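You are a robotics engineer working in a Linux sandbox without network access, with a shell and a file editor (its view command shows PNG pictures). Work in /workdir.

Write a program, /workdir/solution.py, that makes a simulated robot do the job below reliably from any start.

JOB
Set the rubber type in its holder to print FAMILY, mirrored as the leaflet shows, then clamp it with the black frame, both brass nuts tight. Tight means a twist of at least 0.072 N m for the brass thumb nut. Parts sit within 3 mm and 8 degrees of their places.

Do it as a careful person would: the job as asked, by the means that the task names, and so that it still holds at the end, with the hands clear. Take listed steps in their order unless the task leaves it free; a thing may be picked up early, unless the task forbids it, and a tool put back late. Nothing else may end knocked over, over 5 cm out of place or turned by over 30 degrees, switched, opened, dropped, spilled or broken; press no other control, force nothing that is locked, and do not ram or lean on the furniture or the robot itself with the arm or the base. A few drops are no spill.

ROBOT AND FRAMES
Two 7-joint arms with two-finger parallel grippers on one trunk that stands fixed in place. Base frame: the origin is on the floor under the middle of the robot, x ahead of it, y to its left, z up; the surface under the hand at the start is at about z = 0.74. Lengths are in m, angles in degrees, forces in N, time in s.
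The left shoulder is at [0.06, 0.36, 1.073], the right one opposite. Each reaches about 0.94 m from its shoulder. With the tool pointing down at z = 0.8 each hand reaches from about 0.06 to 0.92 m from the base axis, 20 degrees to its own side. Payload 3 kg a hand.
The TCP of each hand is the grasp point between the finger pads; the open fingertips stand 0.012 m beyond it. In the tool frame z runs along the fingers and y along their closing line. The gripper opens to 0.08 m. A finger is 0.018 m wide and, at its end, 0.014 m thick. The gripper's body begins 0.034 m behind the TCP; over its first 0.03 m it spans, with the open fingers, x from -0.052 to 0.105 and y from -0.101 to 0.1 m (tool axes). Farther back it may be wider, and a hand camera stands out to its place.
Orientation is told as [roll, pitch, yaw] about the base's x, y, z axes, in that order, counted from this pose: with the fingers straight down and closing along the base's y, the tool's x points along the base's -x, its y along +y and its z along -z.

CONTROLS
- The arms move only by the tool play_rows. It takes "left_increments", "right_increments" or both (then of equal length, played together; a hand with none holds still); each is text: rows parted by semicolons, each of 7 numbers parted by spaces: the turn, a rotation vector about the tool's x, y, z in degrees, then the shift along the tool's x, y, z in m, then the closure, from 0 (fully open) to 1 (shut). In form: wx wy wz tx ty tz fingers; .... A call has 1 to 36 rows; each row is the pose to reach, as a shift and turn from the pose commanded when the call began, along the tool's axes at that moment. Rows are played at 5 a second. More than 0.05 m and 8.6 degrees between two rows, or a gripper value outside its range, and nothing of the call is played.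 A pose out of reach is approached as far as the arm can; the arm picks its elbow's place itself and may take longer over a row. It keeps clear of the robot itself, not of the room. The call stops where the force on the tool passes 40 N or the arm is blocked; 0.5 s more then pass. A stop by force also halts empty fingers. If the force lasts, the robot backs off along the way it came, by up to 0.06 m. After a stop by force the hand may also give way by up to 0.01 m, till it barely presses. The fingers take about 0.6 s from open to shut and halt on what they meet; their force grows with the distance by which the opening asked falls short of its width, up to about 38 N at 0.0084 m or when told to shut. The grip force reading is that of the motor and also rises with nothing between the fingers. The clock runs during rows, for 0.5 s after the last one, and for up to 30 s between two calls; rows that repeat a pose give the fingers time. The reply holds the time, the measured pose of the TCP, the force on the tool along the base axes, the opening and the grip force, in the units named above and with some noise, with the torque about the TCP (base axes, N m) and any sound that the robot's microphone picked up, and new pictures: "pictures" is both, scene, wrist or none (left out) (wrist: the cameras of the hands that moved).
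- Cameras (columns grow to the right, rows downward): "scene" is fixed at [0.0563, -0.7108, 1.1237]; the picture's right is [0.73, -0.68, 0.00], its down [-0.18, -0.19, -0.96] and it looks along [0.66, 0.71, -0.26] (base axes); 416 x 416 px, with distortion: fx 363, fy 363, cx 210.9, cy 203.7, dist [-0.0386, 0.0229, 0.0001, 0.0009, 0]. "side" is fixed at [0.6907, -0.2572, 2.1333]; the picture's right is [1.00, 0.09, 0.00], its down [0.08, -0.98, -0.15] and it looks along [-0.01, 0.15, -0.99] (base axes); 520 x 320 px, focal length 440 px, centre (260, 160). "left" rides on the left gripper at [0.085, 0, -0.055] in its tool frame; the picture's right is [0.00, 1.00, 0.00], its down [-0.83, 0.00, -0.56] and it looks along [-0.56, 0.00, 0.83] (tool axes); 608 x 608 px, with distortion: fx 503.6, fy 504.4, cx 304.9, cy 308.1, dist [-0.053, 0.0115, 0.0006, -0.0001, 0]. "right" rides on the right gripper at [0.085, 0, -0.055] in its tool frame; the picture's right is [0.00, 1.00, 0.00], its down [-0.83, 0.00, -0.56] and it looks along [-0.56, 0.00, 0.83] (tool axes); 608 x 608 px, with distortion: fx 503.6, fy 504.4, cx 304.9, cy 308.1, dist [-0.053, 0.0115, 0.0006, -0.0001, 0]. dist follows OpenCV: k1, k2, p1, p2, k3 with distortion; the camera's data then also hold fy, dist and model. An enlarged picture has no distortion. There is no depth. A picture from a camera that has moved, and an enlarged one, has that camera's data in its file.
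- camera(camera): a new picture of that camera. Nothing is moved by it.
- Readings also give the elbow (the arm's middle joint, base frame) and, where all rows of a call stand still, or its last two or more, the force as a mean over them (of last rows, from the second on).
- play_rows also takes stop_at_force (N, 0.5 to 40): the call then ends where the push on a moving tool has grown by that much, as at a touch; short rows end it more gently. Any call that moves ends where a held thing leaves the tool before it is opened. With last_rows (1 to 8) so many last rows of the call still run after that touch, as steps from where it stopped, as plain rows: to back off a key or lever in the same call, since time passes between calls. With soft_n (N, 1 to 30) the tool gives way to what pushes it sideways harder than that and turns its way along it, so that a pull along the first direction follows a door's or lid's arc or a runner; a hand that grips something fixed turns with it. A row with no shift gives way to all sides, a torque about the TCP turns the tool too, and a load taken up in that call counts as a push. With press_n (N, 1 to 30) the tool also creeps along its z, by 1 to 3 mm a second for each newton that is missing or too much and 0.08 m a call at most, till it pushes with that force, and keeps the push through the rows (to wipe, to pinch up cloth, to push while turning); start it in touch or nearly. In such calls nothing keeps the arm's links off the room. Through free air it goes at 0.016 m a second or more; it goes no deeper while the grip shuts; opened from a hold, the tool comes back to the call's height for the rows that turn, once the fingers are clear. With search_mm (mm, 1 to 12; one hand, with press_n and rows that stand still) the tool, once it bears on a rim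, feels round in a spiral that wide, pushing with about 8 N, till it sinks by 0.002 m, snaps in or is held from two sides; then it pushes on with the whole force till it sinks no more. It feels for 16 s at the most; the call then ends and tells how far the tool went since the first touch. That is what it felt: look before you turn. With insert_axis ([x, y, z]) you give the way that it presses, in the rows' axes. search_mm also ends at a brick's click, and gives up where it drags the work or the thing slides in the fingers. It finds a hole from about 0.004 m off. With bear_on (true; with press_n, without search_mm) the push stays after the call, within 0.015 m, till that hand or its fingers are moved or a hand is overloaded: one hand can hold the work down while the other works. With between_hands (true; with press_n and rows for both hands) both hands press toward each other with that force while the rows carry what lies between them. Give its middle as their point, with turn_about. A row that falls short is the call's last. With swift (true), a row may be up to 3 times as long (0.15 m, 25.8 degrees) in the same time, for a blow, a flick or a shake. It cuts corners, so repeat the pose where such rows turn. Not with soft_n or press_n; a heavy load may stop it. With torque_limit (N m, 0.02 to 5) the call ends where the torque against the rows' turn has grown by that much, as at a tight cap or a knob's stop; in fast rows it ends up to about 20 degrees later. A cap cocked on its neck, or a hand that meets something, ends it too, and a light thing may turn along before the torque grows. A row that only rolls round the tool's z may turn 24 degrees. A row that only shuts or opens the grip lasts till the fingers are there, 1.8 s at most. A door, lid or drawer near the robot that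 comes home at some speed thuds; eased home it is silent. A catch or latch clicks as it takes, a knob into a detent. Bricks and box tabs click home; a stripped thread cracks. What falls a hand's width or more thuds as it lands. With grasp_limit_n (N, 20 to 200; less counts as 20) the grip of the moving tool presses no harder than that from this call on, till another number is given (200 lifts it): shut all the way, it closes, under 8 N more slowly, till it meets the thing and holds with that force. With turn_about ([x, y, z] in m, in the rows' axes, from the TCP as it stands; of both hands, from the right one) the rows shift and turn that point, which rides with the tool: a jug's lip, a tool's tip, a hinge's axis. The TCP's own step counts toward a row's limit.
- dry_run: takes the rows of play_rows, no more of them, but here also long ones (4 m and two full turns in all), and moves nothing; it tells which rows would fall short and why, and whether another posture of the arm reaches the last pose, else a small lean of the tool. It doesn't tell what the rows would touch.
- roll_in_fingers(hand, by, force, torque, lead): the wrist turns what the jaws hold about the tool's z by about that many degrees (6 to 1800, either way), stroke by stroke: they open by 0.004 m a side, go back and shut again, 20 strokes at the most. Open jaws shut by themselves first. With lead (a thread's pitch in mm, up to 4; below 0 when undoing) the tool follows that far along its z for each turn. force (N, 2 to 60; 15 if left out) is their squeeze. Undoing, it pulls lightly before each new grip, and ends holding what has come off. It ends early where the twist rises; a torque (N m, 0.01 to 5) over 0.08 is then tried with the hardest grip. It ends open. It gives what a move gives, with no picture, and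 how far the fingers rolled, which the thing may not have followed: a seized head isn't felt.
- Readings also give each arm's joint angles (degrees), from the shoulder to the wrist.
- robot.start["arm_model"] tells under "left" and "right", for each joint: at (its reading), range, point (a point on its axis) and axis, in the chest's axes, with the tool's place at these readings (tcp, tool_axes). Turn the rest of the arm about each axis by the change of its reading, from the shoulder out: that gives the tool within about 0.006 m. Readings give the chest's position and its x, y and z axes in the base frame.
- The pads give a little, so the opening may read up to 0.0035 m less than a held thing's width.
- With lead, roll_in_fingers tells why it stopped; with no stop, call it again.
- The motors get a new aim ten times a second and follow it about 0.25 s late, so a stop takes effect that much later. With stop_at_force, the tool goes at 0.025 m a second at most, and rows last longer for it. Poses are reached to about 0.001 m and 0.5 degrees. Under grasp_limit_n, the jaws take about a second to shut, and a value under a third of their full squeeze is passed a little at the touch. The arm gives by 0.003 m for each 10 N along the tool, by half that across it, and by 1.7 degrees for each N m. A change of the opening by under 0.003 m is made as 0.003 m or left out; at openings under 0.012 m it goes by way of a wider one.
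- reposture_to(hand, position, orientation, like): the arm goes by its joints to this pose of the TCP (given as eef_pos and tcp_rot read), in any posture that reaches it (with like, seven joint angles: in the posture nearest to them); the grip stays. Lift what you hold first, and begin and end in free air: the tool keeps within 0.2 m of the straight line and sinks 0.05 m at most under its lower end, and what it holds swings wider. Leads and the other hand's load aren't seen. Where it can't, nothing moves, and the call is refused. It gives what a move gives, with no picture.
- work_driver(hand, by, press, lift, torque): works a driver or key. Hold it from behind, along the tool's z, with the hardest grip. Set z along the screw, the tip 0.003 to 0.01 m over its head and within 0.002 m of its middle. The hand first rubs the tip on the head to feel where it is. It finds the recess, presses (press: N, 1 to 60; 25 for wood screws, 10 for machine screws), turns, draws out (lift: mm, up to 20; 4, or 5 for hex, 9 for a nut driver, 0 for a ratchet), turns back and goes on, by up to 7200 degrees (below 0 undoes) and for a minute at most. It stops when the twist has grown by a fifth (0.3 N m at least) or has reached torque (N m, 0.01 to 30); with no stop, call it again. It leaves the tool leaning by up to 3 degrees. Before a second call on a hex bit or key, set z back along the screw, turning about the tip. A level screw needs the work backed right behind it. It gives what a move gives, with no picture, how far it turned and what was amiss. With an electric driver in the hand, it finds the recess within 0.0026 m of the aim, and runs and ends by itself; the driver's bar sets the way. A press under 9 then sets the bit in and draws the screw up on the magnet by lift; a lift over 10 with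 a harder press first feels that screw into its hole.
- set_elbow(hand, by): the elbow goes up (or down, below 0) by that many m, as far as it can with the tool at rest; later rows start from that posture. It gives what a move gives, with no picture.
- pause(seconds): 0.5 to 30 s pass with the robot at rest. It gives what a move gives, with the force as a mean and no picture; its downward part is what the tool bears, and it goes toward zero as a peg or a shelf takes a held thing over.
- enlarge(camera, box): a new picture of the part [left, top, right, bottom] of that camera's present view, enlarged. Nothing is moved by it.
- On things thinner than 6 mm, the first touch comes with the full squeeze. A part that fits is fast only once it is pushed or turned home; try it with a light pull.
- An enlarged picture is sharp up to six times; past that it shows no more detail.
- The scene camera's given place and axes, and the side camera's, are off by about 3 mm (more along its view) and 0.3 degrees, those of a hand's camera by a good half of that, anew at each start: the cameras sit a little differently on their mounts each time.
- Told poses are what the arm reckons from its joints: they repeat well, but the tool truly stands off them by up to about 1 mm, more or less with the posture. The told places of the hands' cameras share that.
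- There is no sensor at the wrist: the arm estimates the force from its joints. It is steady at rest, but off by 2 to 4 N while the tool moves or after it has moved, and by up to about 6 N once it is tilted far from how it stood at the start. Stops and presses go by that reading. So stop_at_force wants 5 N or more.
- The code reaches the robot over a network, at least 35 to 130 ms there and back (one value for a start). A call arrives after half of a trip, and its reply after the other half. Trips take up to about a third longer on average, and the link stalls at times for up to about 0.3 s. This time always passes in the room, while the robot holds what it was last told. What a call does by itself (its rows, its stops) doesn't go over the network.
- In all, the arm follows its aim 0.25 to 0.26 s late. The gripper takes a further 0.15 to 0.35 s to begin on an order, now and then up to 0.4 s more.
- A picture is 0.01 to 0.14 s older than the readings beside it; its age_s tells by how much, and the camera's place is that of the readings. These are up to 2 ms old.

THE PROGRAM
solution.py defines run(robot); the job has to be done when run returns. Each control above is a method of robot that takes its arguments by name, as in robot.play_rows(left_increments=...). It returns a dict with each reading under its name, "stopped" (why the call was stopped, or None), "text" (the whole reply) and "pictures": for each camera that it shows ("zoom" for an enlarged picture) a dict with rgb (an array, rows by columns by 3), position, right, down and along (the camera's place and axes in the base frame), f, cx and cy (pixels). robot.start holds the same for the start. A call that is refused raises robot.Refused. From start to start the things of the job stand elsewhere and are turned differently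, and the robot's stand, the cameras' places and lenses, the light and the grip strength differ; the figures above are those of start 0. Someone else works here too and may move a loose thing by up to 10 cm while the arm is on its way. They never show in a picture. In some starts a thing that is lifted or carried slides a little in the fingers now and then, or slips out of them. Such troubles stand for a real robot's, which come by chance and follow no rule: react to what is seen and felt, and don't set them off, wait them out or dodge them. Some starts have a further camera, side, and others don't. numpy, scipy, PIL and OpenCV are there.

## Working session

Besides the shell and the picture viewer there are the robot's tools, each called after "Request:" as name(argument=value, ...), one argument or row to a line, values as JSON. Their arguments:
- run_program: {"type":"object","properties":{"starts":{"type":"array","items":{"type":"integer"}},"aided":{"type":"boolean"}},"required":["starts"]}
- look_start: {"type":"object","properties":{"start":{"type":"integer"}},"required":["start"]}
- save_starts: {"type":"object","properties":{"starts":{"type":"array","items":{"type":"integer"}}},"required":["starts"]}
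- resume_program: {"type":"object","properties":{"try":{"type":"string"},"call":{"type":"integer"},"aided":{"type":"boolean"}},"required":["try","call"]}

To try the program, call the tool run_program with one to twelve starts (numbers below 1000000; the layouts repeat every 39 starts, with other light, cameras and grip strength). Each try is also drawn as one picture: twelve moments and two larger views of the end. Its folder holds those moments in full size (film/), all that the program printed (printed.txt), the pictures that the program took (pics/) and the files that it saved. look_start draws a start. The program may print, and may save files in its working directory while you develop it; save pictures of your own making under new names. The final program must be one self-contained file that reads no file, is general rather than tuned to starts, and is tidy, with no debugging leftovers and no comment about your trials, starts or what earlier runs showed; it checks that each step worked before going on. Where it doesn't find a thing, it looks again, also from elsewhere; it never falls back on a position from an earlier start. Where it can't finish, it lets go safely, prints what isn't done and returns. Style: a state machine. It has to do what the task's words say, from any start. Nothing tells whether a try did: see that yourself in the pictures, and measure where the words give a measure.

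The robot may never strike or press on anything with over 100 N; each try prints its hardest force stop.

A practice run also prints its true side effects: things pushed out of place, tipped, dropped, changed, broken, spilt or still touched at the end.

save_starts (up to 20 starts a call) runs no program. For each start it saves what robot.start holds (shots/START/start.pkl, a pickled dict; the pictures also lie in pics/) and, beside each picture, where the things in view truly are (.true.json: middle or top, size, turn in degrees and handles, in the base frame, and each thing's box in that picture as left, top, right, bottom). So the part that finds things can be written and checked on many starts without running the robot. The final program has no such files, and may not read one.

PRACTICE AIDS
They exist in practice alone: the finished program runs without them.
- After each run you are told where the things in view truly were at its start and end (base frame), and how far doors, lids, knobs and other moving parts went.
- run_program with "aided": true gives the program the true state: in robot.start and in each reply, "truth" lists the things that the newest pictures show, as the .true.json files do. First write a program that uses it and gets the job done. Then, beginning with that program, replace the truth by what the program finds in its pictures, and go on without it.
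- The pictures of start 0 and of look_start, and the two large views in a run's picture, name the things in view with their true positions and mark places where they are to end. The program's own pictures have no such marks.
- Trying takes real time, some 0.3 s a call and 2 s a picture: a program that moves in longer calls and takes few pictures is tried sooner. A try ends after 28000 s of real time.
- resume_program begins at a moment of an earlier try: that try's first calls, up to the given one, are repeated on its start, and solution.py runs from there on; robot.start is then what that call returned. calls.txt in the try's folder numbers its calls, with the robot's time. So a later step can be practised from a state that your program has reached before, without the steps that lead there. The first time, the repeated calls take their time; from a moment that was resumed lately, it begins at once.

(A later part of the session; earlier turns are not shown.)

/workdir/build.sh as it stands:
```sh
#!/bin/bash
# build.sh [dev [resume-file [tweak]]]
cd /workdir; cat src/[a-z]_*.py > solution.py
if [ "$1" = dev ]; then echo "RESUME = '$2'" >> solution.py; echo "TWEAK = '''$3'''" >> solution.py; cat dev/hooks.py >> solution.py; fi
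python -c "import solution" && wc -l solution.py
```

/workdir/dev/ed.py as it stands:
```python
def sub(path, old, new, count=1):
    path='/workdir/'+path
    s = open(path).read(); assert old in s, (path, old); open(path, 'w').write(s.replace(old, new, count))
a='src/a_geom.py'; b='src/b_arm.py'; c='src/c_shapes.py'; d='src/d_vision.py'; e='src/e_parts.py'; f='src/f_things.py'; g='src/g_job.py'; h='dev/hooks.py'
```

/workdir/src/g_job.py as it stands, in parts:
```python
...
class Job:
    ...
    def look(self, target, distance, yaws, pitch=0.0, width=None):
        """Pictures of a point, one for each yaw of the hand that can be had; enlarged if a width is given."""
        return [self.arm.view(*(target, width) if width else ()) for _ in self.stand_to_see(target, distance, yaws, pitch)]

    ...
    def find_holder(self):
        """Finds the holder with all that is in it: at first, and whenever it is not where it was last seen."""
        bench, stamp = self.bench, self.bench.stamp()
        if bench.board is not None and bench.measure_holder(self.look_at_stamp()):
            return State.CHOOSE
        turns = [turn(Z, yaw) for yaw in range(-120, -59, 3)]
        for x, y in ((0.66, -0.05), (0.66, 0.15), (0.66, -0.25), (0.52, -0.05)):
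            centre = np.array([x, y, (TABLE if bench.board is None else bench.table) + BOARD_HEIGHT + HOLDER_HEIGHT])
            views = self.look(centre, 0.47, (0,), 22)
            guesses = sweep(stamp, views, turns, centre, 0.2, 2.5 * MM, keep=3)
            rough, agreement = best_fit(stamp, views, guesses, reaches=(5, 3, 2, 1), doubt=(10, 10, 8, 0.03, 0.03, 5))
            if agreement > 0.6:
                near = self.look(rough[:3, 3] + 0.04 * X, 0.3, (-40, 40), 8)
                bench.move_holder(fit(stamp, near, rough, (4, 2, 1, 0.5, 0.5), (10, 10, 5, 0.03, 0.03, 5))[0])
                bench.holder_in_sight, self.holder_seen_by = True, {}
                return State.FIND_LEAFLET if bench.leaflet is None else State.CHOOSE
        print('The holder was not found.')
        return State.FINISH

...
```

```bash
cd /workdir; cut -c1-200 runs/$(ls runs | tail -1)/log.txt | head -90
```

```text
== reach t667 call240 cpu1
  grasp nut [0.6243,0.1673,0.7545] tilt0 yaw-57 -> right c0.0 [0.6243,0.1673,0.7625] y-177 p0 r0 w31
   posture right [0.6241,0.1674,0.807] y-177 p-0 r-0 [24.,67.,33.,60.,-35.,62.,-127.] ik [43.,61.,1.,62.,0.,57.,-140.] elbow [0.3322, -0.1902, 1.1349]
   fit reach NUT v[67] q0.94 d[-0.5,0.,0.] r[0.,0.,-0.1]
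   feel False err[-0.4,0.2,-0.4] rot[0.1,0.,0.28] F[1.0, 0.4, -0.6]
   feel False err[0.3,0.2,0.5] rot[0.1,0.,0.28] F[1.3, 0.9, -0.2]
== lift t676 call244 cpu2
== bring t679 call246 cpu2
   fit measure_hold NUT v[68] q0.93 d[0.5,0.6,-0.3] r[-0.6,1.2,0.]
  hold True nut [-1.4,0.,14.2] up [-0.022,-0.005,-1.] open 0.0204
   best measure_holder v[68] q0.21 at [0.6448,-0.0818,0.7641]
== set_down t684 call248 cpu2
  setdown [0.4427,-0.0104,0.7543] y45 p-1 r0 tilt 0
   fit measure_hold NUT v[69] q0.95 d[0.3,0.3,-0.3] r[0.2,0.1,0.]
  hold True nut [-1.8,0.,14.5] up [-0.022,-0.009,-1.] open 0.0204
  setdown [0.4423,-0.0107,0.7547] y45 p-1 r0 tilt 1
   feel False err[0.,-0.8,-0.6] rot[0.03,-0.17,0.1] F[0.7, 1.0, 0.6]
   feel False err[-0.2,-0.1,0.1] rot[0.03,-0.17,0.1] F[1.5, 0.5, -0.7]
  add nut [0.4433,-0.0104,0.7455] tilt0 yaw4
== choose t699 call258 cpu4
== find_holder t699 call258 cpu4
   best measure_holder v[72, 73] q0.15 at [0.6436,-0.0796,0.7641]
   best find_holder v[74] q0.69 at [0.6131,-0.0192,0.7643]
   fit find_holder STAMP v[75, 76] q0.69 d[0.2,-0.2,-0.2] r[0.,0.,0.1]
== choose t718 call268 cpu8
== reach t718 call268 cpu8
  grasp nut [0.4433,-0.0104,0.7455] tilt0 yaw4 -> right c0.0 [0.4433,-0.0104,0.7535] y124 p0 r0 w31
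   posture right [0.4435,-0.0106,0.7983] y124 p0 r0 [16.,27.,24.,132.,-25.,26.,-64.] ik [42.,24.,1.,133.,-1.,23.,-81.] elbow [0.254, -0.2708, 1.32]
   fit reach NUT v[77] q0.93 d[0.1,-0.3,0.] r[0.,0.,0.2]
   feel False err[0.5,-0.1,0.1] rot[-0.27,0.06,-0.27] F[0.9, -0.4, 0.3]
   feel False err[-0.2,-0.2,0.2] rot[-0.27,0.06,-0.17] F[1.5, 0.9, -0.5]
== lift t726 call272 cpu9
== bring t729 call274 cpu9
   fit measure_hold NUT v[78] q0.94 d[0.8,0.5,-0.3] r[-0.8,1.5,0.]
  hold True nut [-1.1,0.,13.9] up [-0.027,-0.001,-1.] open 0.0196
   best measure_holder v[78] q0.80 at [0.6136,-0.0192,0.764]
   fit measure_holder STUDS v[78] q0.92 d[0.,-0.1,0.] r[0.,0.,0.]
== seat t733 call276 cpu9
   feel False err[-0.4,0.,0.3] rot[-0.23,0.04,0.16] F[1.1, 0.7, -0.4]
   feel False err[-0.3,0.,-0.4] rot[-0.23,0.04,0.16] F[0.8, 0.8, 1.2]
   feel False err[0.,0.2,0.3] rot[-0.23,0.04,0.16] F[0.9, 0.4, 0.5]
   feel True err[-0.2,0.,2.8] rot[-0.28,0.13,0.16] F[2.1, 1.1, 0.5]
== screw t738 call280 cpu9
   call roll_in_fingers  -> None 1010.0 [0.6138,0.0927,0.7896] open 0.032 F [0.4, 1.0, -0.2] T [-0.17, 0.11, 0.07]
   call roll_in_fingers  -> None 900.0 [0.6136,0.0934,0.7893] open 0.0318 F [0.5, -0.1, 1.4] T [-0.01, 0.07, 0.09]
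   call roll_in_fingers  -> the twist at the wrist rose to the torque asked for 249.0 [0.6135,0.0927,0.788] open 0.032 F [0.6, 0.3, -1.0] T [-0.05, 0.05, 0.08]
== confirm t897 call284 cpu10
   best measure_holder v[79] q0.84 at [0.6137,-0.0195,0.764]
   fit measure_holder STUDS v[79] q0.00 d[0.,0.,0.] r[0.,0.,0.]
   fit is_home NUT v[79] q0.89 d[-0.1,-0.3,0.1] r[0.1,-0.3,0.6]
nut is in its place.
== choose t897 call285 cpu10
== recheck t897 call285 cpu10
== reach t897 call285 cpu10
  grasp nut [0.6137,-0.1315,0.778] tilt0 yaw30 -> right c7.5 [0.6137,-0.1315,0.786] y150 p0 r0 w31
   posture right [0.6145,-0.1315,0.8311] y150 p0 r-0 [-8.,34.,30.,115.,-28.,38.,-110.] ik [22.,29.,0.,117.,0.,34.,-128.] elbow [0.2989, -0.351, 1.2961]
   fit reach NUT v[80] q0.94 d[-0.5,0.3,0.] r[0.,0.,0.]
   feel False err[0.8,-0.2,-0.8] rot[0.18,-0.27,0.23] F[0.4, 0.9, 0.6]
   feel False err[0.5,-0.1,-0.2] rot[0.18,-0.27,0.23] F[1.3, 0.6, 0.0]
== screw t905 call289 cpu10
   call roll_in_fingers  -> the twist at the wrist rose to the torque asked for 2.0 [0.6134,-0.1315,0.7861] open 0.033 F [0.3, 0.9, -0.8] T [-0.16, 0.05, 0.0]
== confirm t919 call291 cpu10
   best measure_holder v[81] q0.81 at [0.614,-0.019,0.764]
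   fit measure_holder STUDS v[81] q0.00 d[0.,0.,0.] r[0.,0.,0.]
   fit is_home NUT v[81] q0.95 d[-0.3,0.1,-0.2] r[0.9,0.9,0.1]
nut is in its place.
== choose t919 call292 cpu11
== review t919 call292 cpu11
   best measure_holder v[82, 83] q0.66 at [0.6135,-0.0187,0.764]
   fit measure_holder STUDS v[82, 83] q0.00 d[0.,0.,0.] r[0.,0.,0.]
   fit is_home FRAME v[82, 83] q0.85 d[-0.1,-0.5,0.] r[0.,0.9,0.1]
   fit is_home A v[82, 83] q0.72 d[0.1,-0.5,0.1] r[-1.6,-0.2,-1.4]
   fit is_home M v[82, 83] q0.71 d[0.2,-0.2,0.1] r[0.5,-0.1,0.8]
   fit is_home L v[82, 83] q0.69 d[0.,-0.6,0.1] r[-0.1,-0.2,1.4]
   fit is_home Y v[82, 83] q0.71 d[0.5,-0.2,0.] r[0.1,-0.5,0.3]
   fit is_home F v[82, 83] q0.70 d[0.1,-1.3,0.] r[-0.6,-0.4,0.2]
   fit is_home NUT v[82, 83] q0.83 d[-0.4,-0.4,0.] r[-0.9,-1.1,-0.5]
   fit is_home I v[82, 83] q0.69 d[0.,-0.7,0.1] r[-0.5,0.,-0.3]
   fit is_home NUT v[82, 83] q0.85 d[-0.2,-0.8,0.] r[0.4,-1.,0.1]
== finish t927 call296 cpu12
The type is set and clamped.
end t 932.6 views 83 troubles 0
```

```bash
cd /workdir/dev; python - <<'EOF'
from ed import *
sub(g, "            if agreement > 0.6:\n                near = self.look(rough", "            if agreement > 0.55:\n                near = self.look(rough")
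EOF
cd ..; ./build.sh dev
```

```text
1819 solution.py
```

Request:
run_program(
  starts=[86,87,88,91,93,94,102,104,107,109,111,114],
)

```text
start 86: the program ran to its end; ended at 817 s after 262 calls; force stops 0; side effects: none; picture: runs/029_start86/film.png
truly, at the start (base frame, m): rubber type f middle [0.786, 0.096, 0.756], turned -82.0 degrees; rubber type a middle [0.593, -0.296, 0.765], turned 174.0 degrees; rubber type m middle [0.596, 0.11, 0.765], turned -125.0 degrees; rubber type i middle [0.753, -0.28, 0.765], turned -47.0 degrees; rubber type l middle [0.597, 0.221, 0.765], turned 1.0 degrees; rubber type y middle [0.781, -0.183, 0.76], turned -123.0 degrees; black clamp frame middle [0.719, -0.042, 0.753], turned 88.0 degrees; brass thumb nut middle [0.692, 0.113, 0.754], turned -95.0 degrees; brass thumb nut middle [0.532, -0.282, 0.754], turned -29.0 degrees; metal type holder middle [0.615, -0.07, 0.764], turned -90.0 degrees; rubber type board middle [0.64, -0.07, 0.748], turned -90.0 degrees
truly, at the end (base frame, m): rubber type f middle [0.615, -0.136, 0.774], turned -90.0 degrees; rubber type a middle [0.614, -0.11, 0.774], turned -90.0 degrees; rubber type m middle [0.615, -0.084, 0.774], turned -90.0 degrees; rubber type i middle [0.615, -0.058, 0.774], turned 90.0 degrees; rubber type l middle [0.615, -0.032, 0.774], turned -90.0 degrees; rubber type y middle [0.615, -0.006, 0.774], turned -90.0 degrees; black clamp frame middle [0.615, -0.071, 0.769], turned 90.0 degrees; brass thumb nut middle [0.615, 0.041, 0.778], turned -55.0 degrees; brass thumb nut middle [0.615, -0.183, 0.778], turned 177.0 degrees; red foam heart middle [0.587, -0.639, 0.754], turned -90.0 degrees; foam sticker o middle [0.59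, -0.705, 0.754], turned -90.0 degrees; foam sticker f middle [0.59, -0.573, 0.754], turned -90.0 degrees; foam sticker c middle [0.668, -0.639, 0.754], turned -90.0 degrees; foam sticker n middle [0.668, -0.705, 0.754], turned -90.0 degrees; foam sticker p middle [0.668, -0.573, 0.754], turned -90.0 degrees; foam sticker u middle [0.746, -0.639, 0.754], turned -90.0 degrees
The type is set and clamped.
end t 817.0 views 74 troubles 0

start 87: the program ran to its end; ended at 1291 s after 325 calls; force stops 0; side effects: none; picture: runs/029_start87/film.png
truly, at the start (base frame, m): rubber type f middle [0.779, 0.118, 0.761], turned 54.0 degrees; rubber type a middle [0.749, -0.252, 0.765], turned 141.0 degrees; rubber type m middle [0.621, 0.223, 0.765], turned -10.0 degrees; rubber type i middle [0.65, -0.237, 0.765], turned 9.0 degrees; rubber type l middle [0.572, 0.245, 0.765], turned 66.0 degrees; rubber type y middle [0.695, -0.183, 0.765], turned 7.0 degrees; black clamp frame middle [0.757, -0.071, 0.753], turned -90.0 degrees; brass thumb nut middle [0.754, 0.162, 0.754], turned 96.0 degrees; brass thumb nut middle [0.778, -0.347, 0.745], turned 112.0 degrees; metal type holder middle [0.615, -0.02, 0.764], turned -90.0 degrees; rubber type board middle [0.64, -0.02, 0.748], turned -90.0 degrees; foam sticker f middle [0.59, -0.523, 0.754], turned -90.0 degrees; foam sticker p middle [0.668, -0.523, 0.754], turned -90.0 degrees; word stamp leaflet middle [0.915, -0.02, 0.873], turned -90.0 degrees; foam sticker r middle [0.746, -0.523, 0.754], turned -90.0 degrees; red foam heart middle [0.587, -0.589, 0.754], turned -90.0 degrees
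truly, at the end (base frame, m): rubber type f middle [0.615, -0.084, 0.774], turned -90.0 degrees; rubber type a middle [0.615, -0.058, 0.774], turned -90.0 degrees; rubber type m middle [0.615, -0.032, 0.774], turned -90.0 degrees; rubber type i middle [0.615, -0.006, 0.774], turned -90.0 degrees; rubber type l middle [0.614, 0.02, 0.774], turned -90.0 degrees; rubber type y middle [0.614, 0.046, 0.774], turned -90.0 degrees; black clamp frame middle [0.614, -0.02, 0.769], turned -90.0 degrees; brass thumb nut middle [0.614, 0.093, 0.778], turned 68.0 degrees; brass thumb nut middle [0.614, -0.131, 0.778], turned 136.0 degrees; foam sticker o middle [0.59, -0.655, 0.754], turned -90.0 degrees; red foam heart middle [0.587, -0.589, 0.754], turned -90.0 degrees; foam sticker n middle [0.668, -0.655, 0.754], turned -90.0 degrees; foam sticker c middle [0.668, -0.589, 0.754], turned -90.0 degrees; foam sticker f middle [0.59, -0.523, 0.754], turned -90.0 degrees; foam sticker p middle [0.668, -0.523, 0.754], turned -90.0 degrees; blue foam flower middle [0.746, -0.655, 0.755], turned -90.0 degrees
LIFT: stopped in row 4 (left hand): the held thing left the tool; the commanded pose is now the measured one
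LIFT: stopped in row 5 (left hand): the held thing left the tool; the commanded pose is now the measured one
The type is set and clamped.
end t 1290.9 views 86 troubles 2

start 88: the program ran to its end; ended at 791 s after 239 calls; force stops 0; side effects: none; picture: runs/029_start88/film.png
truly, at the start (base frame, m): rubber type f middle [0.838, 0.092, 0.756], turned -101.0 degrees; rubber type a middle [0.631, -0.181, 0.765], turned -71.0 degrees; rubber type m middle [0.712, 0.358, 0.76], turned -173.0 degrees; rubber type i middle [0.666, -0.135, 0.765], turned -85.0 degrees; rubber type l middle [0.616, 0.244, 0.765], turned 152.0 degrees; rubber type y middle [0.754, -0.162, 0.765], turned 142.0 degrees; black clamp frame middle [0.77, 0.03, 0.753], turned -90.0 degrees; brass thumb nut middle [0.752, 0.212, 0.754], turned 140.0 degrees; brass thumb nut middle [0.765, -0.241, 0.754], turned -19.0 degrees; metal type holder middle [0.665, 0.03, 0.764], turned -90.0 degrees; rubber type board middle [0.69, 0.03, 0.748], turned -90.0 degrees; foam sticker f middle [0.64, -0.473, 0.754], turned -90.0 degrees
truly, at the end (base frame, m): rubber type f middle [0.665, -0.036, 0.774], turned -90.0 degrees; rubber type a middle [0.665, -0.009, 0.774], turned -90.0 degrees; rubber type m middle [0.665, 0.016, 0.774], turned -89.0 degrees; rubber type i middle [0.665, 0.042, 0.774], turned -89.0 degrees; rubber type l middle [0.665, 0.068, 0.774], turned -90.0 degrees; rubber type y middle [0.665, 0.094, 0.774], turned -90.0 degrees; black clamp frame middle [0.665, 0.029, 0.769], turned -90.0 degrees; brass thumb nut middle [0.665, 0.141, 0.778], turned -118.0 degrees; brass thumb nut middle [0.665, -0.083, 0.778], turned -47.0 degrees; foam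 sticker o middle [0.64, -0.605, 0.754], turned -90.0 degrees; red foam heart middle [0.637, -0.539, 0.754], turned -90.0 degrees; foam sticker n middle [0.718, -0.605, 0.754], turned -90.0 degrees; foam sticker c middle [0.718, -0.539, 0.754], turned -90.0 degrees; foam sticker f middle [0.64, -0.473, 0.754], turned -90.0 degrees; blue foam flower middle [0.796, -0.605, 0.755], turned -90.0 degrees; foam sticker p middle [0.718, -0.473, 0.754], turned -90.0 degrees
The type is set and clamped.
end t 790.8 views 65 troubles 0

start 91: the program ran to its end; ended at 831 s after 259 calls; force stops 0; side effects: none; picture: runs/029_start91/film.png
truly, at the start (base frame, m): rubber type f middle [0.693, 0.154, 0.765], turned -162.0 degrees; rubber type a middle [0.555, -0.173, 0.765], turned 33.0 degrees; rubber type m middle [0.599, 0.257, 0.76], turned -5.0 degrees; rubber type i middle [0.778, -0.289, 0.756], turned -174.0 degrees; rubber type l middle [0.586, 0.136, 0.765], turned -124.0 degrees; rubber type y middle [0.649, -0.277, 0.765], turned 60.0 degrees; black clamp frame middle [0.72, -0.07, 0.753], turned -90.0 degrees; brass thumb nut middle [0.761, 0.119, 0.754], turned 21.0 degrees; brass thumb nut middle [0.549, -0.066, 0.754], turned 15.0 degrees; metal type holder middle [0.615, -0.07, 0.764], turned -90.0 degrees; rubber type board middle [0.64, -0.07, 0.748], turned -90.0 degrees
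truly, at the end (base frame, m): rubber type f middle [0.615, -0.135, 0.774], turned -90.0 degrees; rubber type a middle [0.615, -0.109, 0.774], turned -91.0 degrees; rubber type m middle [0.615, -0.083, 0.774], turned -90.0 degrees; rubber type i middle [0.615, -0.057, 0.774], turned 90.0 degrees; rubber type l middle [0.615, -0.031, 0.774], turned -90.0 degrees; rubber type y middle [0.616, -0.005, 0.774], turned -90.0 degrees; black clamp frame middle [0.615, -0.07, 0.769], turned -90.0 degrees; brass thumb nut middle [0.614, -0.182, 0.778], turned -32.0 degrees; brass thumb nut middle [0.616, 0.042, 0.778], turned -147.0 degrees; red foam heart middle [0.587, -0.639, 0.754], turned -90.0 degrees; foam sticker o middle [0.59, -0.705, 0.754], turned -90.0 degrees; foam sticker f middle [0.59, -0.573, 0.754], turned -90.0 degrees; foam sticker c middle [0.668, -0.639, 0.754], turned -90.0 degrees; foam sticker n middle [0.668, -0.705, 0.754], turned -90.0 degrees; foam sticker p middle [0.668, -0.573, 0.754], turned -90.0 degrees; foam sticker u middle [0.746, -0.639, 0.754], turned -90.0 degrees
BRING: stopped in row 3 (right hand): the held thing left the tool; the commanded pose is now the measured one
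The type is set and clamped.
end t 830.6 views 71 troubles 1

start 93: the program ran to its end; ended at 832 s after 268 calls; force stops 0; side effects: none; picture: runs/029_start93/film.png
truly, at the start (base frame, m): rubber type f middle [0.785, -0.102, 0.76], turned -99.0 degrees; rubber type a middle [0.671, -0.346, 0.76], turned 165.0 degrees; rubber type m middle [0.57, 0.3, 0.762], turned 40.0 degrees; rubber type i middle [0.778, -0.235, 0.761], turned -42.0 degrees; rubber type l middle [0.63, 0.245, 0.765], turned 29.0 degrees; rubber type y middle [0.784, 0.005, 0.76], turned -132.0 degrees; black clamp frame middle [0.72, -0.02, 0.753], turned -90.0 degrees; brass thumb nut middle [0.652, 0.178, 0.754], turned -98.0 degrees; brass thumb nut middle [0.539, -0.252, 0.754], turned 83.0 degrees; metal type holder middle [0.615, -0.02, 0.764], turned -90.0 degrees; rubber type board middle [0.64, -0.02, 0.748], turned -90.0 degrees; foam sticker f middle [0.59, -0.523, 0.754], turned -90.0 degrees; foam sticker p middle [0.668, -0.523, 0.754], turned -90.0 degrees
truly, at the end (base frame, m): rubber type f middle [0.614, -0.084, 0.774], turned -90.0 degrees; rubber type a middle [0.614, -0.058, 0.774], turned -90.0 degrees; rubber type m middle [0.614, -0.032, 0.774], turned -90.0 degrees; rubber type i middle [0.614, -0.006, 0.774], turned -90.0 degrees; rubber type l middle [0.614, 0.02, 0.774], turned -90.0 degrees; rubber type y middle [0.614, 0.046, 0.774], turned -90.0 degrees; black clamp frame middle [0.614, -0.019, 0.769], turned -90.0 degrees; brass thumb nut middle [0.614, 0.093, 0.778], turned 23.0 degrees; brass thumb nut middle [0.614, -0.131, 0.778], turned -88.0 degrees; foam sticker o middle [0.59, -0.655, 0.754], turned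 -90.0 degrees; red foam heart middle [0.587, -0.589, 0.754], turned -90.0 degrees; foam sticker n middle [0.668, -0.655, 0.754], turned -90.0 degrees; foam sticker c middle [0.668, -0.589, 0.754], turned -90.0 degrees; foam sticker f middle [0.59, -0.523, 0.754], turned -90.0 degrees; foam sticker p middle [0.668, -0.523, 0.754], turned -90.0 degrees; blue foam flower middle [0.746, -0.655, 0.755], turned -90.0 degrees
The type is set and clamped.
end t 831.6 views 73 troubles 0

start 94: the program ran to its end; ended at 909 s after 301 calls; force stops 0; side effects: none; picture: runs/029_start94/film.png
truly, at the start (base frame, m): rubber type f middle [0.686, 0.178, 0.765], turned 46.0 degrees; rubber type a middle [0.612, -0.275, 0.765], turned 100.0 degrees; rubber type m middle [0.78, 0.348, 0.756], turned 18.0 degrees; rubber type i middle [0.676, 0.012, 0.765], turned 4.0 degrees; rubber type l middle [0.585, 0.304, 0.765], turned -155.0 degrees; rubber type y middle [0.784, -0.172, 0.76], turned -71.0 degrees; black clamp frame middle [0.754, 0.011, 0.753], turned 103.0 degrees; brass thumb nut middle [0.665, 0.232, 0.754], turned -7.0 degrees; brass thumb nut middle [0.55, -0.213, 0.754], turned 110.0 degrees; metal type holder middle [0.615, 0.03, 0.764], turned -90.0 degrees; rubber type board middle [0.64, 0.03, 0.748], turned -90.0 degrees; foam sticker f middle [0.59, -0.473, 0.754], turned -90.0 degrees; foam sticker p middle [0.668, -0.473, 0.754], turned -90.0 degrees; foam sticker r middle [0.746, -0.473, 0.754], turned -90.0 degrees; word stamp leaflet middle [0.915, 0.03, 0.873], turned -90.0 degrees; red foam heart middle [0.587, -0.539, 0.754], turned -90.0 degrees
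truly, at the end (base frame, m): rubber type f middle [0.614, -0.034, 0.774], turned -90.0 degrees; rubber type a middle [0.614, -0.008, 0.774], turned -90.0 degrees; rubber type m middle [0.614, 0.018, 0.774], turned -90.0 degrees; rubber type i middle [0.614, 0.043, 0.774], turned -90.0 degrees; rubber type l middle [0.614, 0.069, 0.774], turned -90.0 degrees; rubber type y middle [0.614, 0.095, 0.774], turned -90.0 degrees; black clamp frame middle [0.614, 0.03, 0.769], turned 90.0 degrees; brass thumb nut middle [0.614, 0.142, 0.778], turned -65.0 degrees; brass thumb nut middle [0.614, -0.082, 0.778], turned -162.0 degrees; foam sticker o middle [0.59, -0.605, 0.754], turned -90.0 degrees; foam sticker n middle [0.668, -0.605, 0.754], turned -90.0 degrees; red foam heart middle [0.587, -0.539, 0.754], turned -90.0 degrees; foam sticker c middle [0.668, -0.539, 0.754], turned -90.0 degrees; foam sticker f middle [0.59, -0.473, 0.754], turned -90.0 degrees; blue foam flower middle [0.746, -0.605, 0.755], turned -90.0 degrees; foam sticker p middle [0.668, -0.473, 0.754], turned -90.0 degrees
LIFT: stopped in row 5 (right hand): the held thing left the tool; the commanded pose is now the measured one
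The type is set and clamped.
end t 909.0 views 84 troubles 1

start 102: the program ran to its end; ended at 813 s after 243 calls; force stops 0; side effects: none; picture: runs/029_start102/film.png
truly, at the start (base frame, m): rubber type f middle [0.677, 0.301, 0.765], turned -59.0 degrees; rubber type a middle [0.588, -0.214, 0.765], turned 87.0 degrees; rubber type m middle [0.685, 0.415, 0.751], turned 146.0 degrees; rubber type i middle [0.787, 0.067, 0.756], turned 165.0 degrees; rubber type l middle [0.575, 0.272, 0.765], turned 112.0 degrees; rubber type y middle [0.75, -0.123, 0.765], turned -45.0 degrees; black clamp frame middle [0.699, 0.055, 0.753], turned -90.0 degrees; brass thumb nut middle [0.782, 0.179, 0.745], turned -111.0 degrees; brass thumb nut middle [0.657, -0.165, 0.754], turned -37.0 degrees; metal type holder middle [0.615, 0.08, 0.764], turned -90.0 degrees; rubber type board middle [0.64, 0.08, 0.748], turned -90.0 degrees
truly, at the end (base frame, m): rubber type f middle [0.615, 0.015, 0.774], turned -90.0 degrees; rubber type a middle [0.615, 0.041, 0.774], turned -90.0 degrees; rubber type m middle [0.615, 0.067, 0.774], turned -90.0 degrees; rubber type i middle [0.615, 0.093, 0.774], turned 90.0 degrees; rubber type l middle [0.616, 0.119, 0.774], turned -90.0 degrees; rubber type y middle [0.616, 0.144, 0.774], turned -90.0 degrees; black clamp frame middle [0.615, 0.081, 0.769], turned -90.0 degrees; brass thumb nut middle [0.615, -0.032, 0.778], turned -153.0 degrees; brass thumb nut middle [0.616, 0.192, 0.778], turned -104.0 degrees; foam sticker o middle [0.59, -0.555, 0.754], turned -90.0 degrees; foam sticker n middle [0.668, -0.555, 0.754], turned -90.0 degrees; red foam heart middle [0.587, -0.489, 0.754],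 turned -90.0 degrees; foam sticker c middle [0.668, -0.489, 0.754], turned -90.0 degrees; blue foam flower middle [0.746, -0.555, 0.755], turned -90.0 degrees; foam sticker f middle [0.59, -0.423, 0.754], turned -90.0 degrees; foam sticker u middle [0.746, -0.489, 0.754], turned -90.0 degrees
The type is set and clamped.
end t 812.6 views 65 troubles 0

start 104: the program ran to its end; ended at 800 s after 264 calls; force stops 0; side effects: none; picture: runs/029_start104/film.png
truly, at the start (base frame, m): rubber type f middle [0.721, 0.131, 0.765], turned -175.0 degrees; rubber type a middle [0.61, -0.237, 0.765], turned -19.0 degrees; rubber type m middle [0.631, 0.314, 0.765], turned -163.0 degrees; rubber type i middle [0.835, -0.189, 0.76], turned 73.0 degrees; rubber type l middle [0.796, 0.375, 0.751], turned 55.0 degrees; rubber type y middle [0.772, -0.132, 0.765], turned -137.0 degrees; black clamp frame middle [0.79, 0.062, 0.753], turned 100.0 degrees; brass thumb nut middle [0.785, 0.25, 0.754], turned -45.0 degrees; brass thumb nut middle [0.586, -0.173, 0.754], turned -29.0 degrees; metal type holder middle [0.665, 0.03, 0.764], turned -90.0 degrees; rubber type board middle [0.69, 0.03, 0.748], turned -90.0 degrees
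truly, at the end (base frame, m): rubber type f middle [0.664, -0.034, 0.774], turned -90.0 degrees; rubber type a middle [0.664, -0.008, 0.774], turned -90.0 degrees; rubber type m middle [0.664, 0.018, 0.774], turned -90.0 degrees; rubber type i middle [0.664, 0.044, 0.774], turned 90.0 degrees; rubber type l middle [0.664, 0.069, 0.774], turned -90.0 degrees; rubber type y middle [0.664, 0.096, 0.774], turned -90.0 degrees; black clamp frame middle [0.664, 0.031, 0.769], turned 90.0 degrees; brass thumb nut middle [0.664, 0.143, 0.778], turned -161.0 degrees; brass thumb nut middle [0.664, -0.081, 0.778], turned 25.0 degrees; foam sticker o middle [0.64, -0.605, 0.754], turned -90.0 degrees; red foam heart middle [0.637, -0.539, 0.754], turned -90.0 degrees; foam sticker n middle [0.718, -0.605, 0.754], turned -90.0 degrees; foam sticker c middle [0.718, -0.539, 0.754], turned -90.0 degrees; foam sticker f middle [0.64, -0.473, 0.754], turned -90.0 degrees; foam sticker p middle [0.718, -0.473, 0.754], turned -90.0 degrees; blue foam flower middle [0.796, -0.605, 0.755], turned -90.0 degrees
The type is set and clamped.
end t 799.9 views 75 troubles 0

start 107: the program ran to its end; ended at 939 s after 304 calls; force stops 0; side effects: none; picture: runs/029_start107/film.png
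truly, at the start (base frame, m): rubber type f middle [0.78, 0.147, 0.761], turned 111.0 degrees; rubber type a middle [0.68, -0.247, 0.765], turned 54.0 degrees; rubber type m middle [0.579, 0.376, 0.751], turned -75.0 degrees; rubber type i middle [0.794, -0.033, 0.751], turned -136.0 degrees; rubber type l middle [0.553, 0.014, 0.765], turned 22.0 degrees; rubber type y middle [0.647, -0.135, 0.765], turned 144.0 degrees; black clamp frame middle [0.72, 0.03, 0.753], turned -90.0 degrees; brass thumb nut middle [0.667, 0.201, 0.754], turned -9.0 degrees; brass thumb nut middle [0.768, -0.293, 0.745], turned 124.0 degrees; metal type holder middle [0.615, 0.03, 0.764], turned -90.0 degrees; rubber type board middle [0.64, 0.03, 0.748], turned -90.0 degrees; word stamp leaflet middle [0.918, 0.094, 0.873], turned -90.0 degrees; foam sticker f middle [0.59, -0.473, 0.754], turned -90.0 degrees; foam sticker p middle [0.668, -0.473, 0.754], turned -90.0 degrees
truly, at the end (base frame, m): rubber type f middle [0.615, -0.036, 0.774], turned -90.0 degrees; rubber type a middle [0.615, -0.01, 0.774], turned -90.0 degrees; rubber type m middle [0.614, 0.016, 0.774], turned -90.0 degrees; rubber type i middle [0.614, 0.042, 0.774], turned 90.0 degrees; rubber type l middle [0.615, 0.068, 0.774], turned -90.0 degrees; rubber type y middle [0.615, 0.094, 0.774], turned -90.0 degrees; black clamp frame middle [0.615, 0.028, 0.769], turned -90.0 degrees; brass thumb nut middle [0.615, 0.141, 0.778], turned 127.0 degrees; brass thumb nut middle [0.615, -0.083, 0.778], turned 28.0 degrees; foam sticker o middle [0.59, -0.605, 0.754], turned -90.0 degrees; foam sticker n middle [0.668, -0.605, 0.754], turned -90.0 degrees; red foam heart middle [0.587, -0.539, 0.754], turned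 -90.0 degrees; foam sticker c middle [0.668, -0.539, 0.754], turned -90.0 degrees; foam sticker f middle [0.59, -0.473, 0.754], turned -90.0 degrees; blue foam flower middle [0.746, -0.605, 0.755], turned -90.0 degrees; foam sticker p middle [0.668, -0.473, 0.754], turned -90.0 degrees
The type is set and clamped.
end t 939.0 views 84 troubles 0

start 109: the program ran to its end; ended at 1147 s after 380 calls; force stops 0; side effects: none; picture: runs/029_start109/film.png
truly, at the start (base frame, m): rubber type f middle [0.755, 0.071, 0.765], turned -56.0 degrees; rubber type a middle [0.784, -0.367, 0.765], turned 91.0 degrees; rubber type m middle [0.715, 0.15, 0.765], turned -126.0 degrees; rubber type i middle [0.889, -0.333, 0.751], turned -138.0 degrees; rubber type l middle [0.643, 0.137, 0.765], turned 180.0 degrees; rubber type y middle [0.775, -0.317, 0.765], turned 82.0 degrees; black clamp frame middle [0.82, -0.12, 0.753], turned -90.0 degrees; brass thumb nut middle [0.883, -0.123, 0.745], turned -178.0 degrees; brass thumb nut middle [0.861, -0.392, 0.754], turned -91.0 degrees; metal type holder middle [0.715, -0.12, 0.764], turned -90.0 degrees; rubber type board middle [0.74, -0.12, 0.748], turned -90.0 degrees; foam sticker f middle [0.69, -0.623, 0.754], turned -90.0 degrees; foam sticker p middle [0.768, -0.623, 0.754], turned -90.0 degrees
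truly, at the end (base frame, m): rubber type f middle [0.714, -0.184, 0.774], turned -90.0 degrees; rubber type a middle [0.714, -0.158, 0.774], turned -89.0 degrees; rubber type m middle [0.714, -0.132, 0.774], turned -90.0 degrees; rubber type i middle [0.714, -0.106, 0.774], turned 90.0 degrees; rubber type l middle [0.714, -0.08, 0.774], turned -90.0 degrees; rubber type y middle [0.714, -0.054, 0.774], turned -90.0 degrees; black clamp frame middle [0.714, -0.12, 0.769], turned -90.0 degrees; brass thumb nut middle [0.714, -0.231, 0.778], turned 92.0 degrees; brass thumb nut middle [0.714, -0.007, 0.778], turned -90.0 degrees; foam sticker f middle [0.69, -0.623, 0.754], turned -90.0 degrees; red foam heart middle [0.687, -0.689, 0.754], turned -90.0 degrees; foam sticker o middle [0.69, -0.755, 0.754], turned -90.0 degrees; foam sticker p middle [0.768, -0.623, 0.754], turned -90.0 degrees; foam sticker c middle [0.768, -0.689, 0.754], turned -90.0 degrees; foam sticker n middle [0.768, -0.755, 0.754], turned -90.0 degrees; foam sticker r middle [0.846, -0.623, 0.754], turned -90.0 degrees
The type is set and clamped.
end t 1146.8 views 101 troubles 0

start 111: the program ran to its end; ended at 370 s after 120 calls; force stops 0; side effects: none; picture: runs/029_start111/film.png
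truly, at the start (base frame, m): rubber type f middle [0.852, 0.041, 0.751], turned -20.0 degrees; rubber type a middle [0.591, -0.044, 0.765], turned -14.0 degrees; rubber type m middle [0.774, 0.327, 0.765], turned -140.0 degrees; rubber type i middle [0.765, -0.165, 0.765], turned 0.0 degrees; rubber type l middle [0.835, 0.338, 0.76], turned -49.0 degrees; rubber type y middle [0.835, -0.003, 0.756], turned -110.0 degrees; black clamp frame middle [0.77, 0.03, 0.753], turned -90.0 degrees; brass thumb nut middle [0.772, 0.188, 0.754], turned -83.0 degrees; brass thumb nut middle [0.726, -0.222, 0.754], turned -157.0 degrees; metal type holder middle [0.665, 0.03, 0.764], turned -90.0 degrees; foam sticker f middle [0.64, -0.473, 0.754], turned -90.0 degrees; foam sticker p middle [0.718, -0.473, 0.754], turned -90.0 degrees; rubber type board middle [0.69, 0.03, 0.748], turned -90.0 degrees; foam sticker r middle [0.796, -0.473, 0.754], turned -90.0 degrees; red foam heart middle [0.637, -0.539, 0.754], turned -90.0 degrees
truly, at the end (base frame, m): rubber type f middle [0.852, 0.041, 0.751], turned -20.0 degrees; rubber type a middle [0.591, -0.044, 0.765], turned -14.0 degrees; rubber type m middle [0.774, 0.327, 0.765], turned -140.0 degrees; rubber type i middle [0.765, -0.165, 0.765], turned 0.0 degrees; rubber type l middle [0.835, 0.338, 0.76], turned -49.0 degrees; rubber type y middle [0.835, -0.003, 0.756], turned -110.0 degrees; black clamp frame middle [0.77, 0.03, 0.753], turned -90.0 degrees; brass thumb nut middle [0.772, 0.188, 0.754], turned -83.0 degrees; brass thumb nut middle [0.726, -0.222, 0.754], turned -157.0 degrees; foam sticker o middle [0.64, -0.605, 0.754], turned -90.0 degrees; red foam heart middle [0.637, -0.539, 0.754], turned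 -90.0 degrees; foam sticker n middle [0.718, -0.605, 0.754], turned -90.0 degrees; foam sticker c middle [0.718, -0.539, 0.754], turned -90.0 degrees; foam sticker f middle [0.64, -0.473, 0.754], turned -90.0 degrees; blue foam flower middle [0.796, -0.605, 0.755], turned -90.0 degrees; foam sticker p middle [0.718, -0.473, 0.754], turned -90.0 degrees
Not in place: F, A, M, I, L, Y, frame, nut, nut.
end t 369.8 views 57 troubles 0

start 114: the program ran to its end; ended at 900 s after 287 calls; force stops 0; side effects: none; picture: runs/029_start114/film.png
truly, at the start (base frame, m): rubber type f middle [0.762, 0.187, 0.765], turned -63.0 degrees; rubber type a middle [0.611, -0.144, 0.765], turned -110.0 degrees; rubber type m middle [0.545, 0.226, 0.765], turned 65.0 degrees; rubber type i middle [0.749, -0.152, 0.765], turned -130.0 degrees; rubber type l middle [0.551, 0.086, 0.765], turned 40.0 degrees; rubber type y middle [0.807, -0.047, 0.751], turned 14.0 degrees; black clamp frame middle [0.72, 0.03, 0.753], turned -90.0 degrees; brass thumb nut middle [0.79, 0.114, 0.745], turned 15.0 degrees; brass thumb nut middle [0.763, -0.203, 0.754], turned -9.0 degrees; metal type holder middle [0.615, 0.03, 0.764], turned -90.0 degrees; rubber type board middle [0.64, 0.03, 0.748], turned -90.0 degrees
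truly, at the end (base frame, m): rubber type f middle [0.615, -0.036, 0.774], turned -90.0 degrees; rubber type a middle [0.615, -0.01, 0.774], turned -90.0 degrees; rubber type m middle [0.615, 0.016, 0.774], turned -90.0 degrees; rubber type i middle [0.615, 0.042, 0.774], turned -90.0 degrees; rubber type l middle [0.615, 0.068, 0.774], turned -90.0 degrees; rubber type y middle [0.615, 0.094, 0.774], turned -90.0 degrees; black clamp frame middle [0.615, 0.029, 0.769], turned -90.0 degrees; brass thumb nut middle [0.614, 0.141, 0.778], turned -15.0 degrees; brass thumb nut middle [0.615, -0.083, 0.778], turned -154.0 degrees; foam sticker o middle [0.59, -0.605, 0.754], turned -90.0 degrees; foam sticker n middle [0.668, -0.605, 0.754], turned -90.0 degrees; red foam heart middle [0.587, -0.539, 0.754], turned -90.0 degrees; foam sticker c middle [0.668, -0.539, 0.754], turned -90.0 degrees; foam sticker f middle [0.59, -0.473, 0.754], turned -90.0 degrees; blue foam flower middle [0.746, -0.605, 0.755], turned -90.0 degrees; foam sticker p middle [0.668, -0.473, 0.754], turned -90.0 degrees
The type is set and clamped.
end t 900.4 views 76 troubles 0
```

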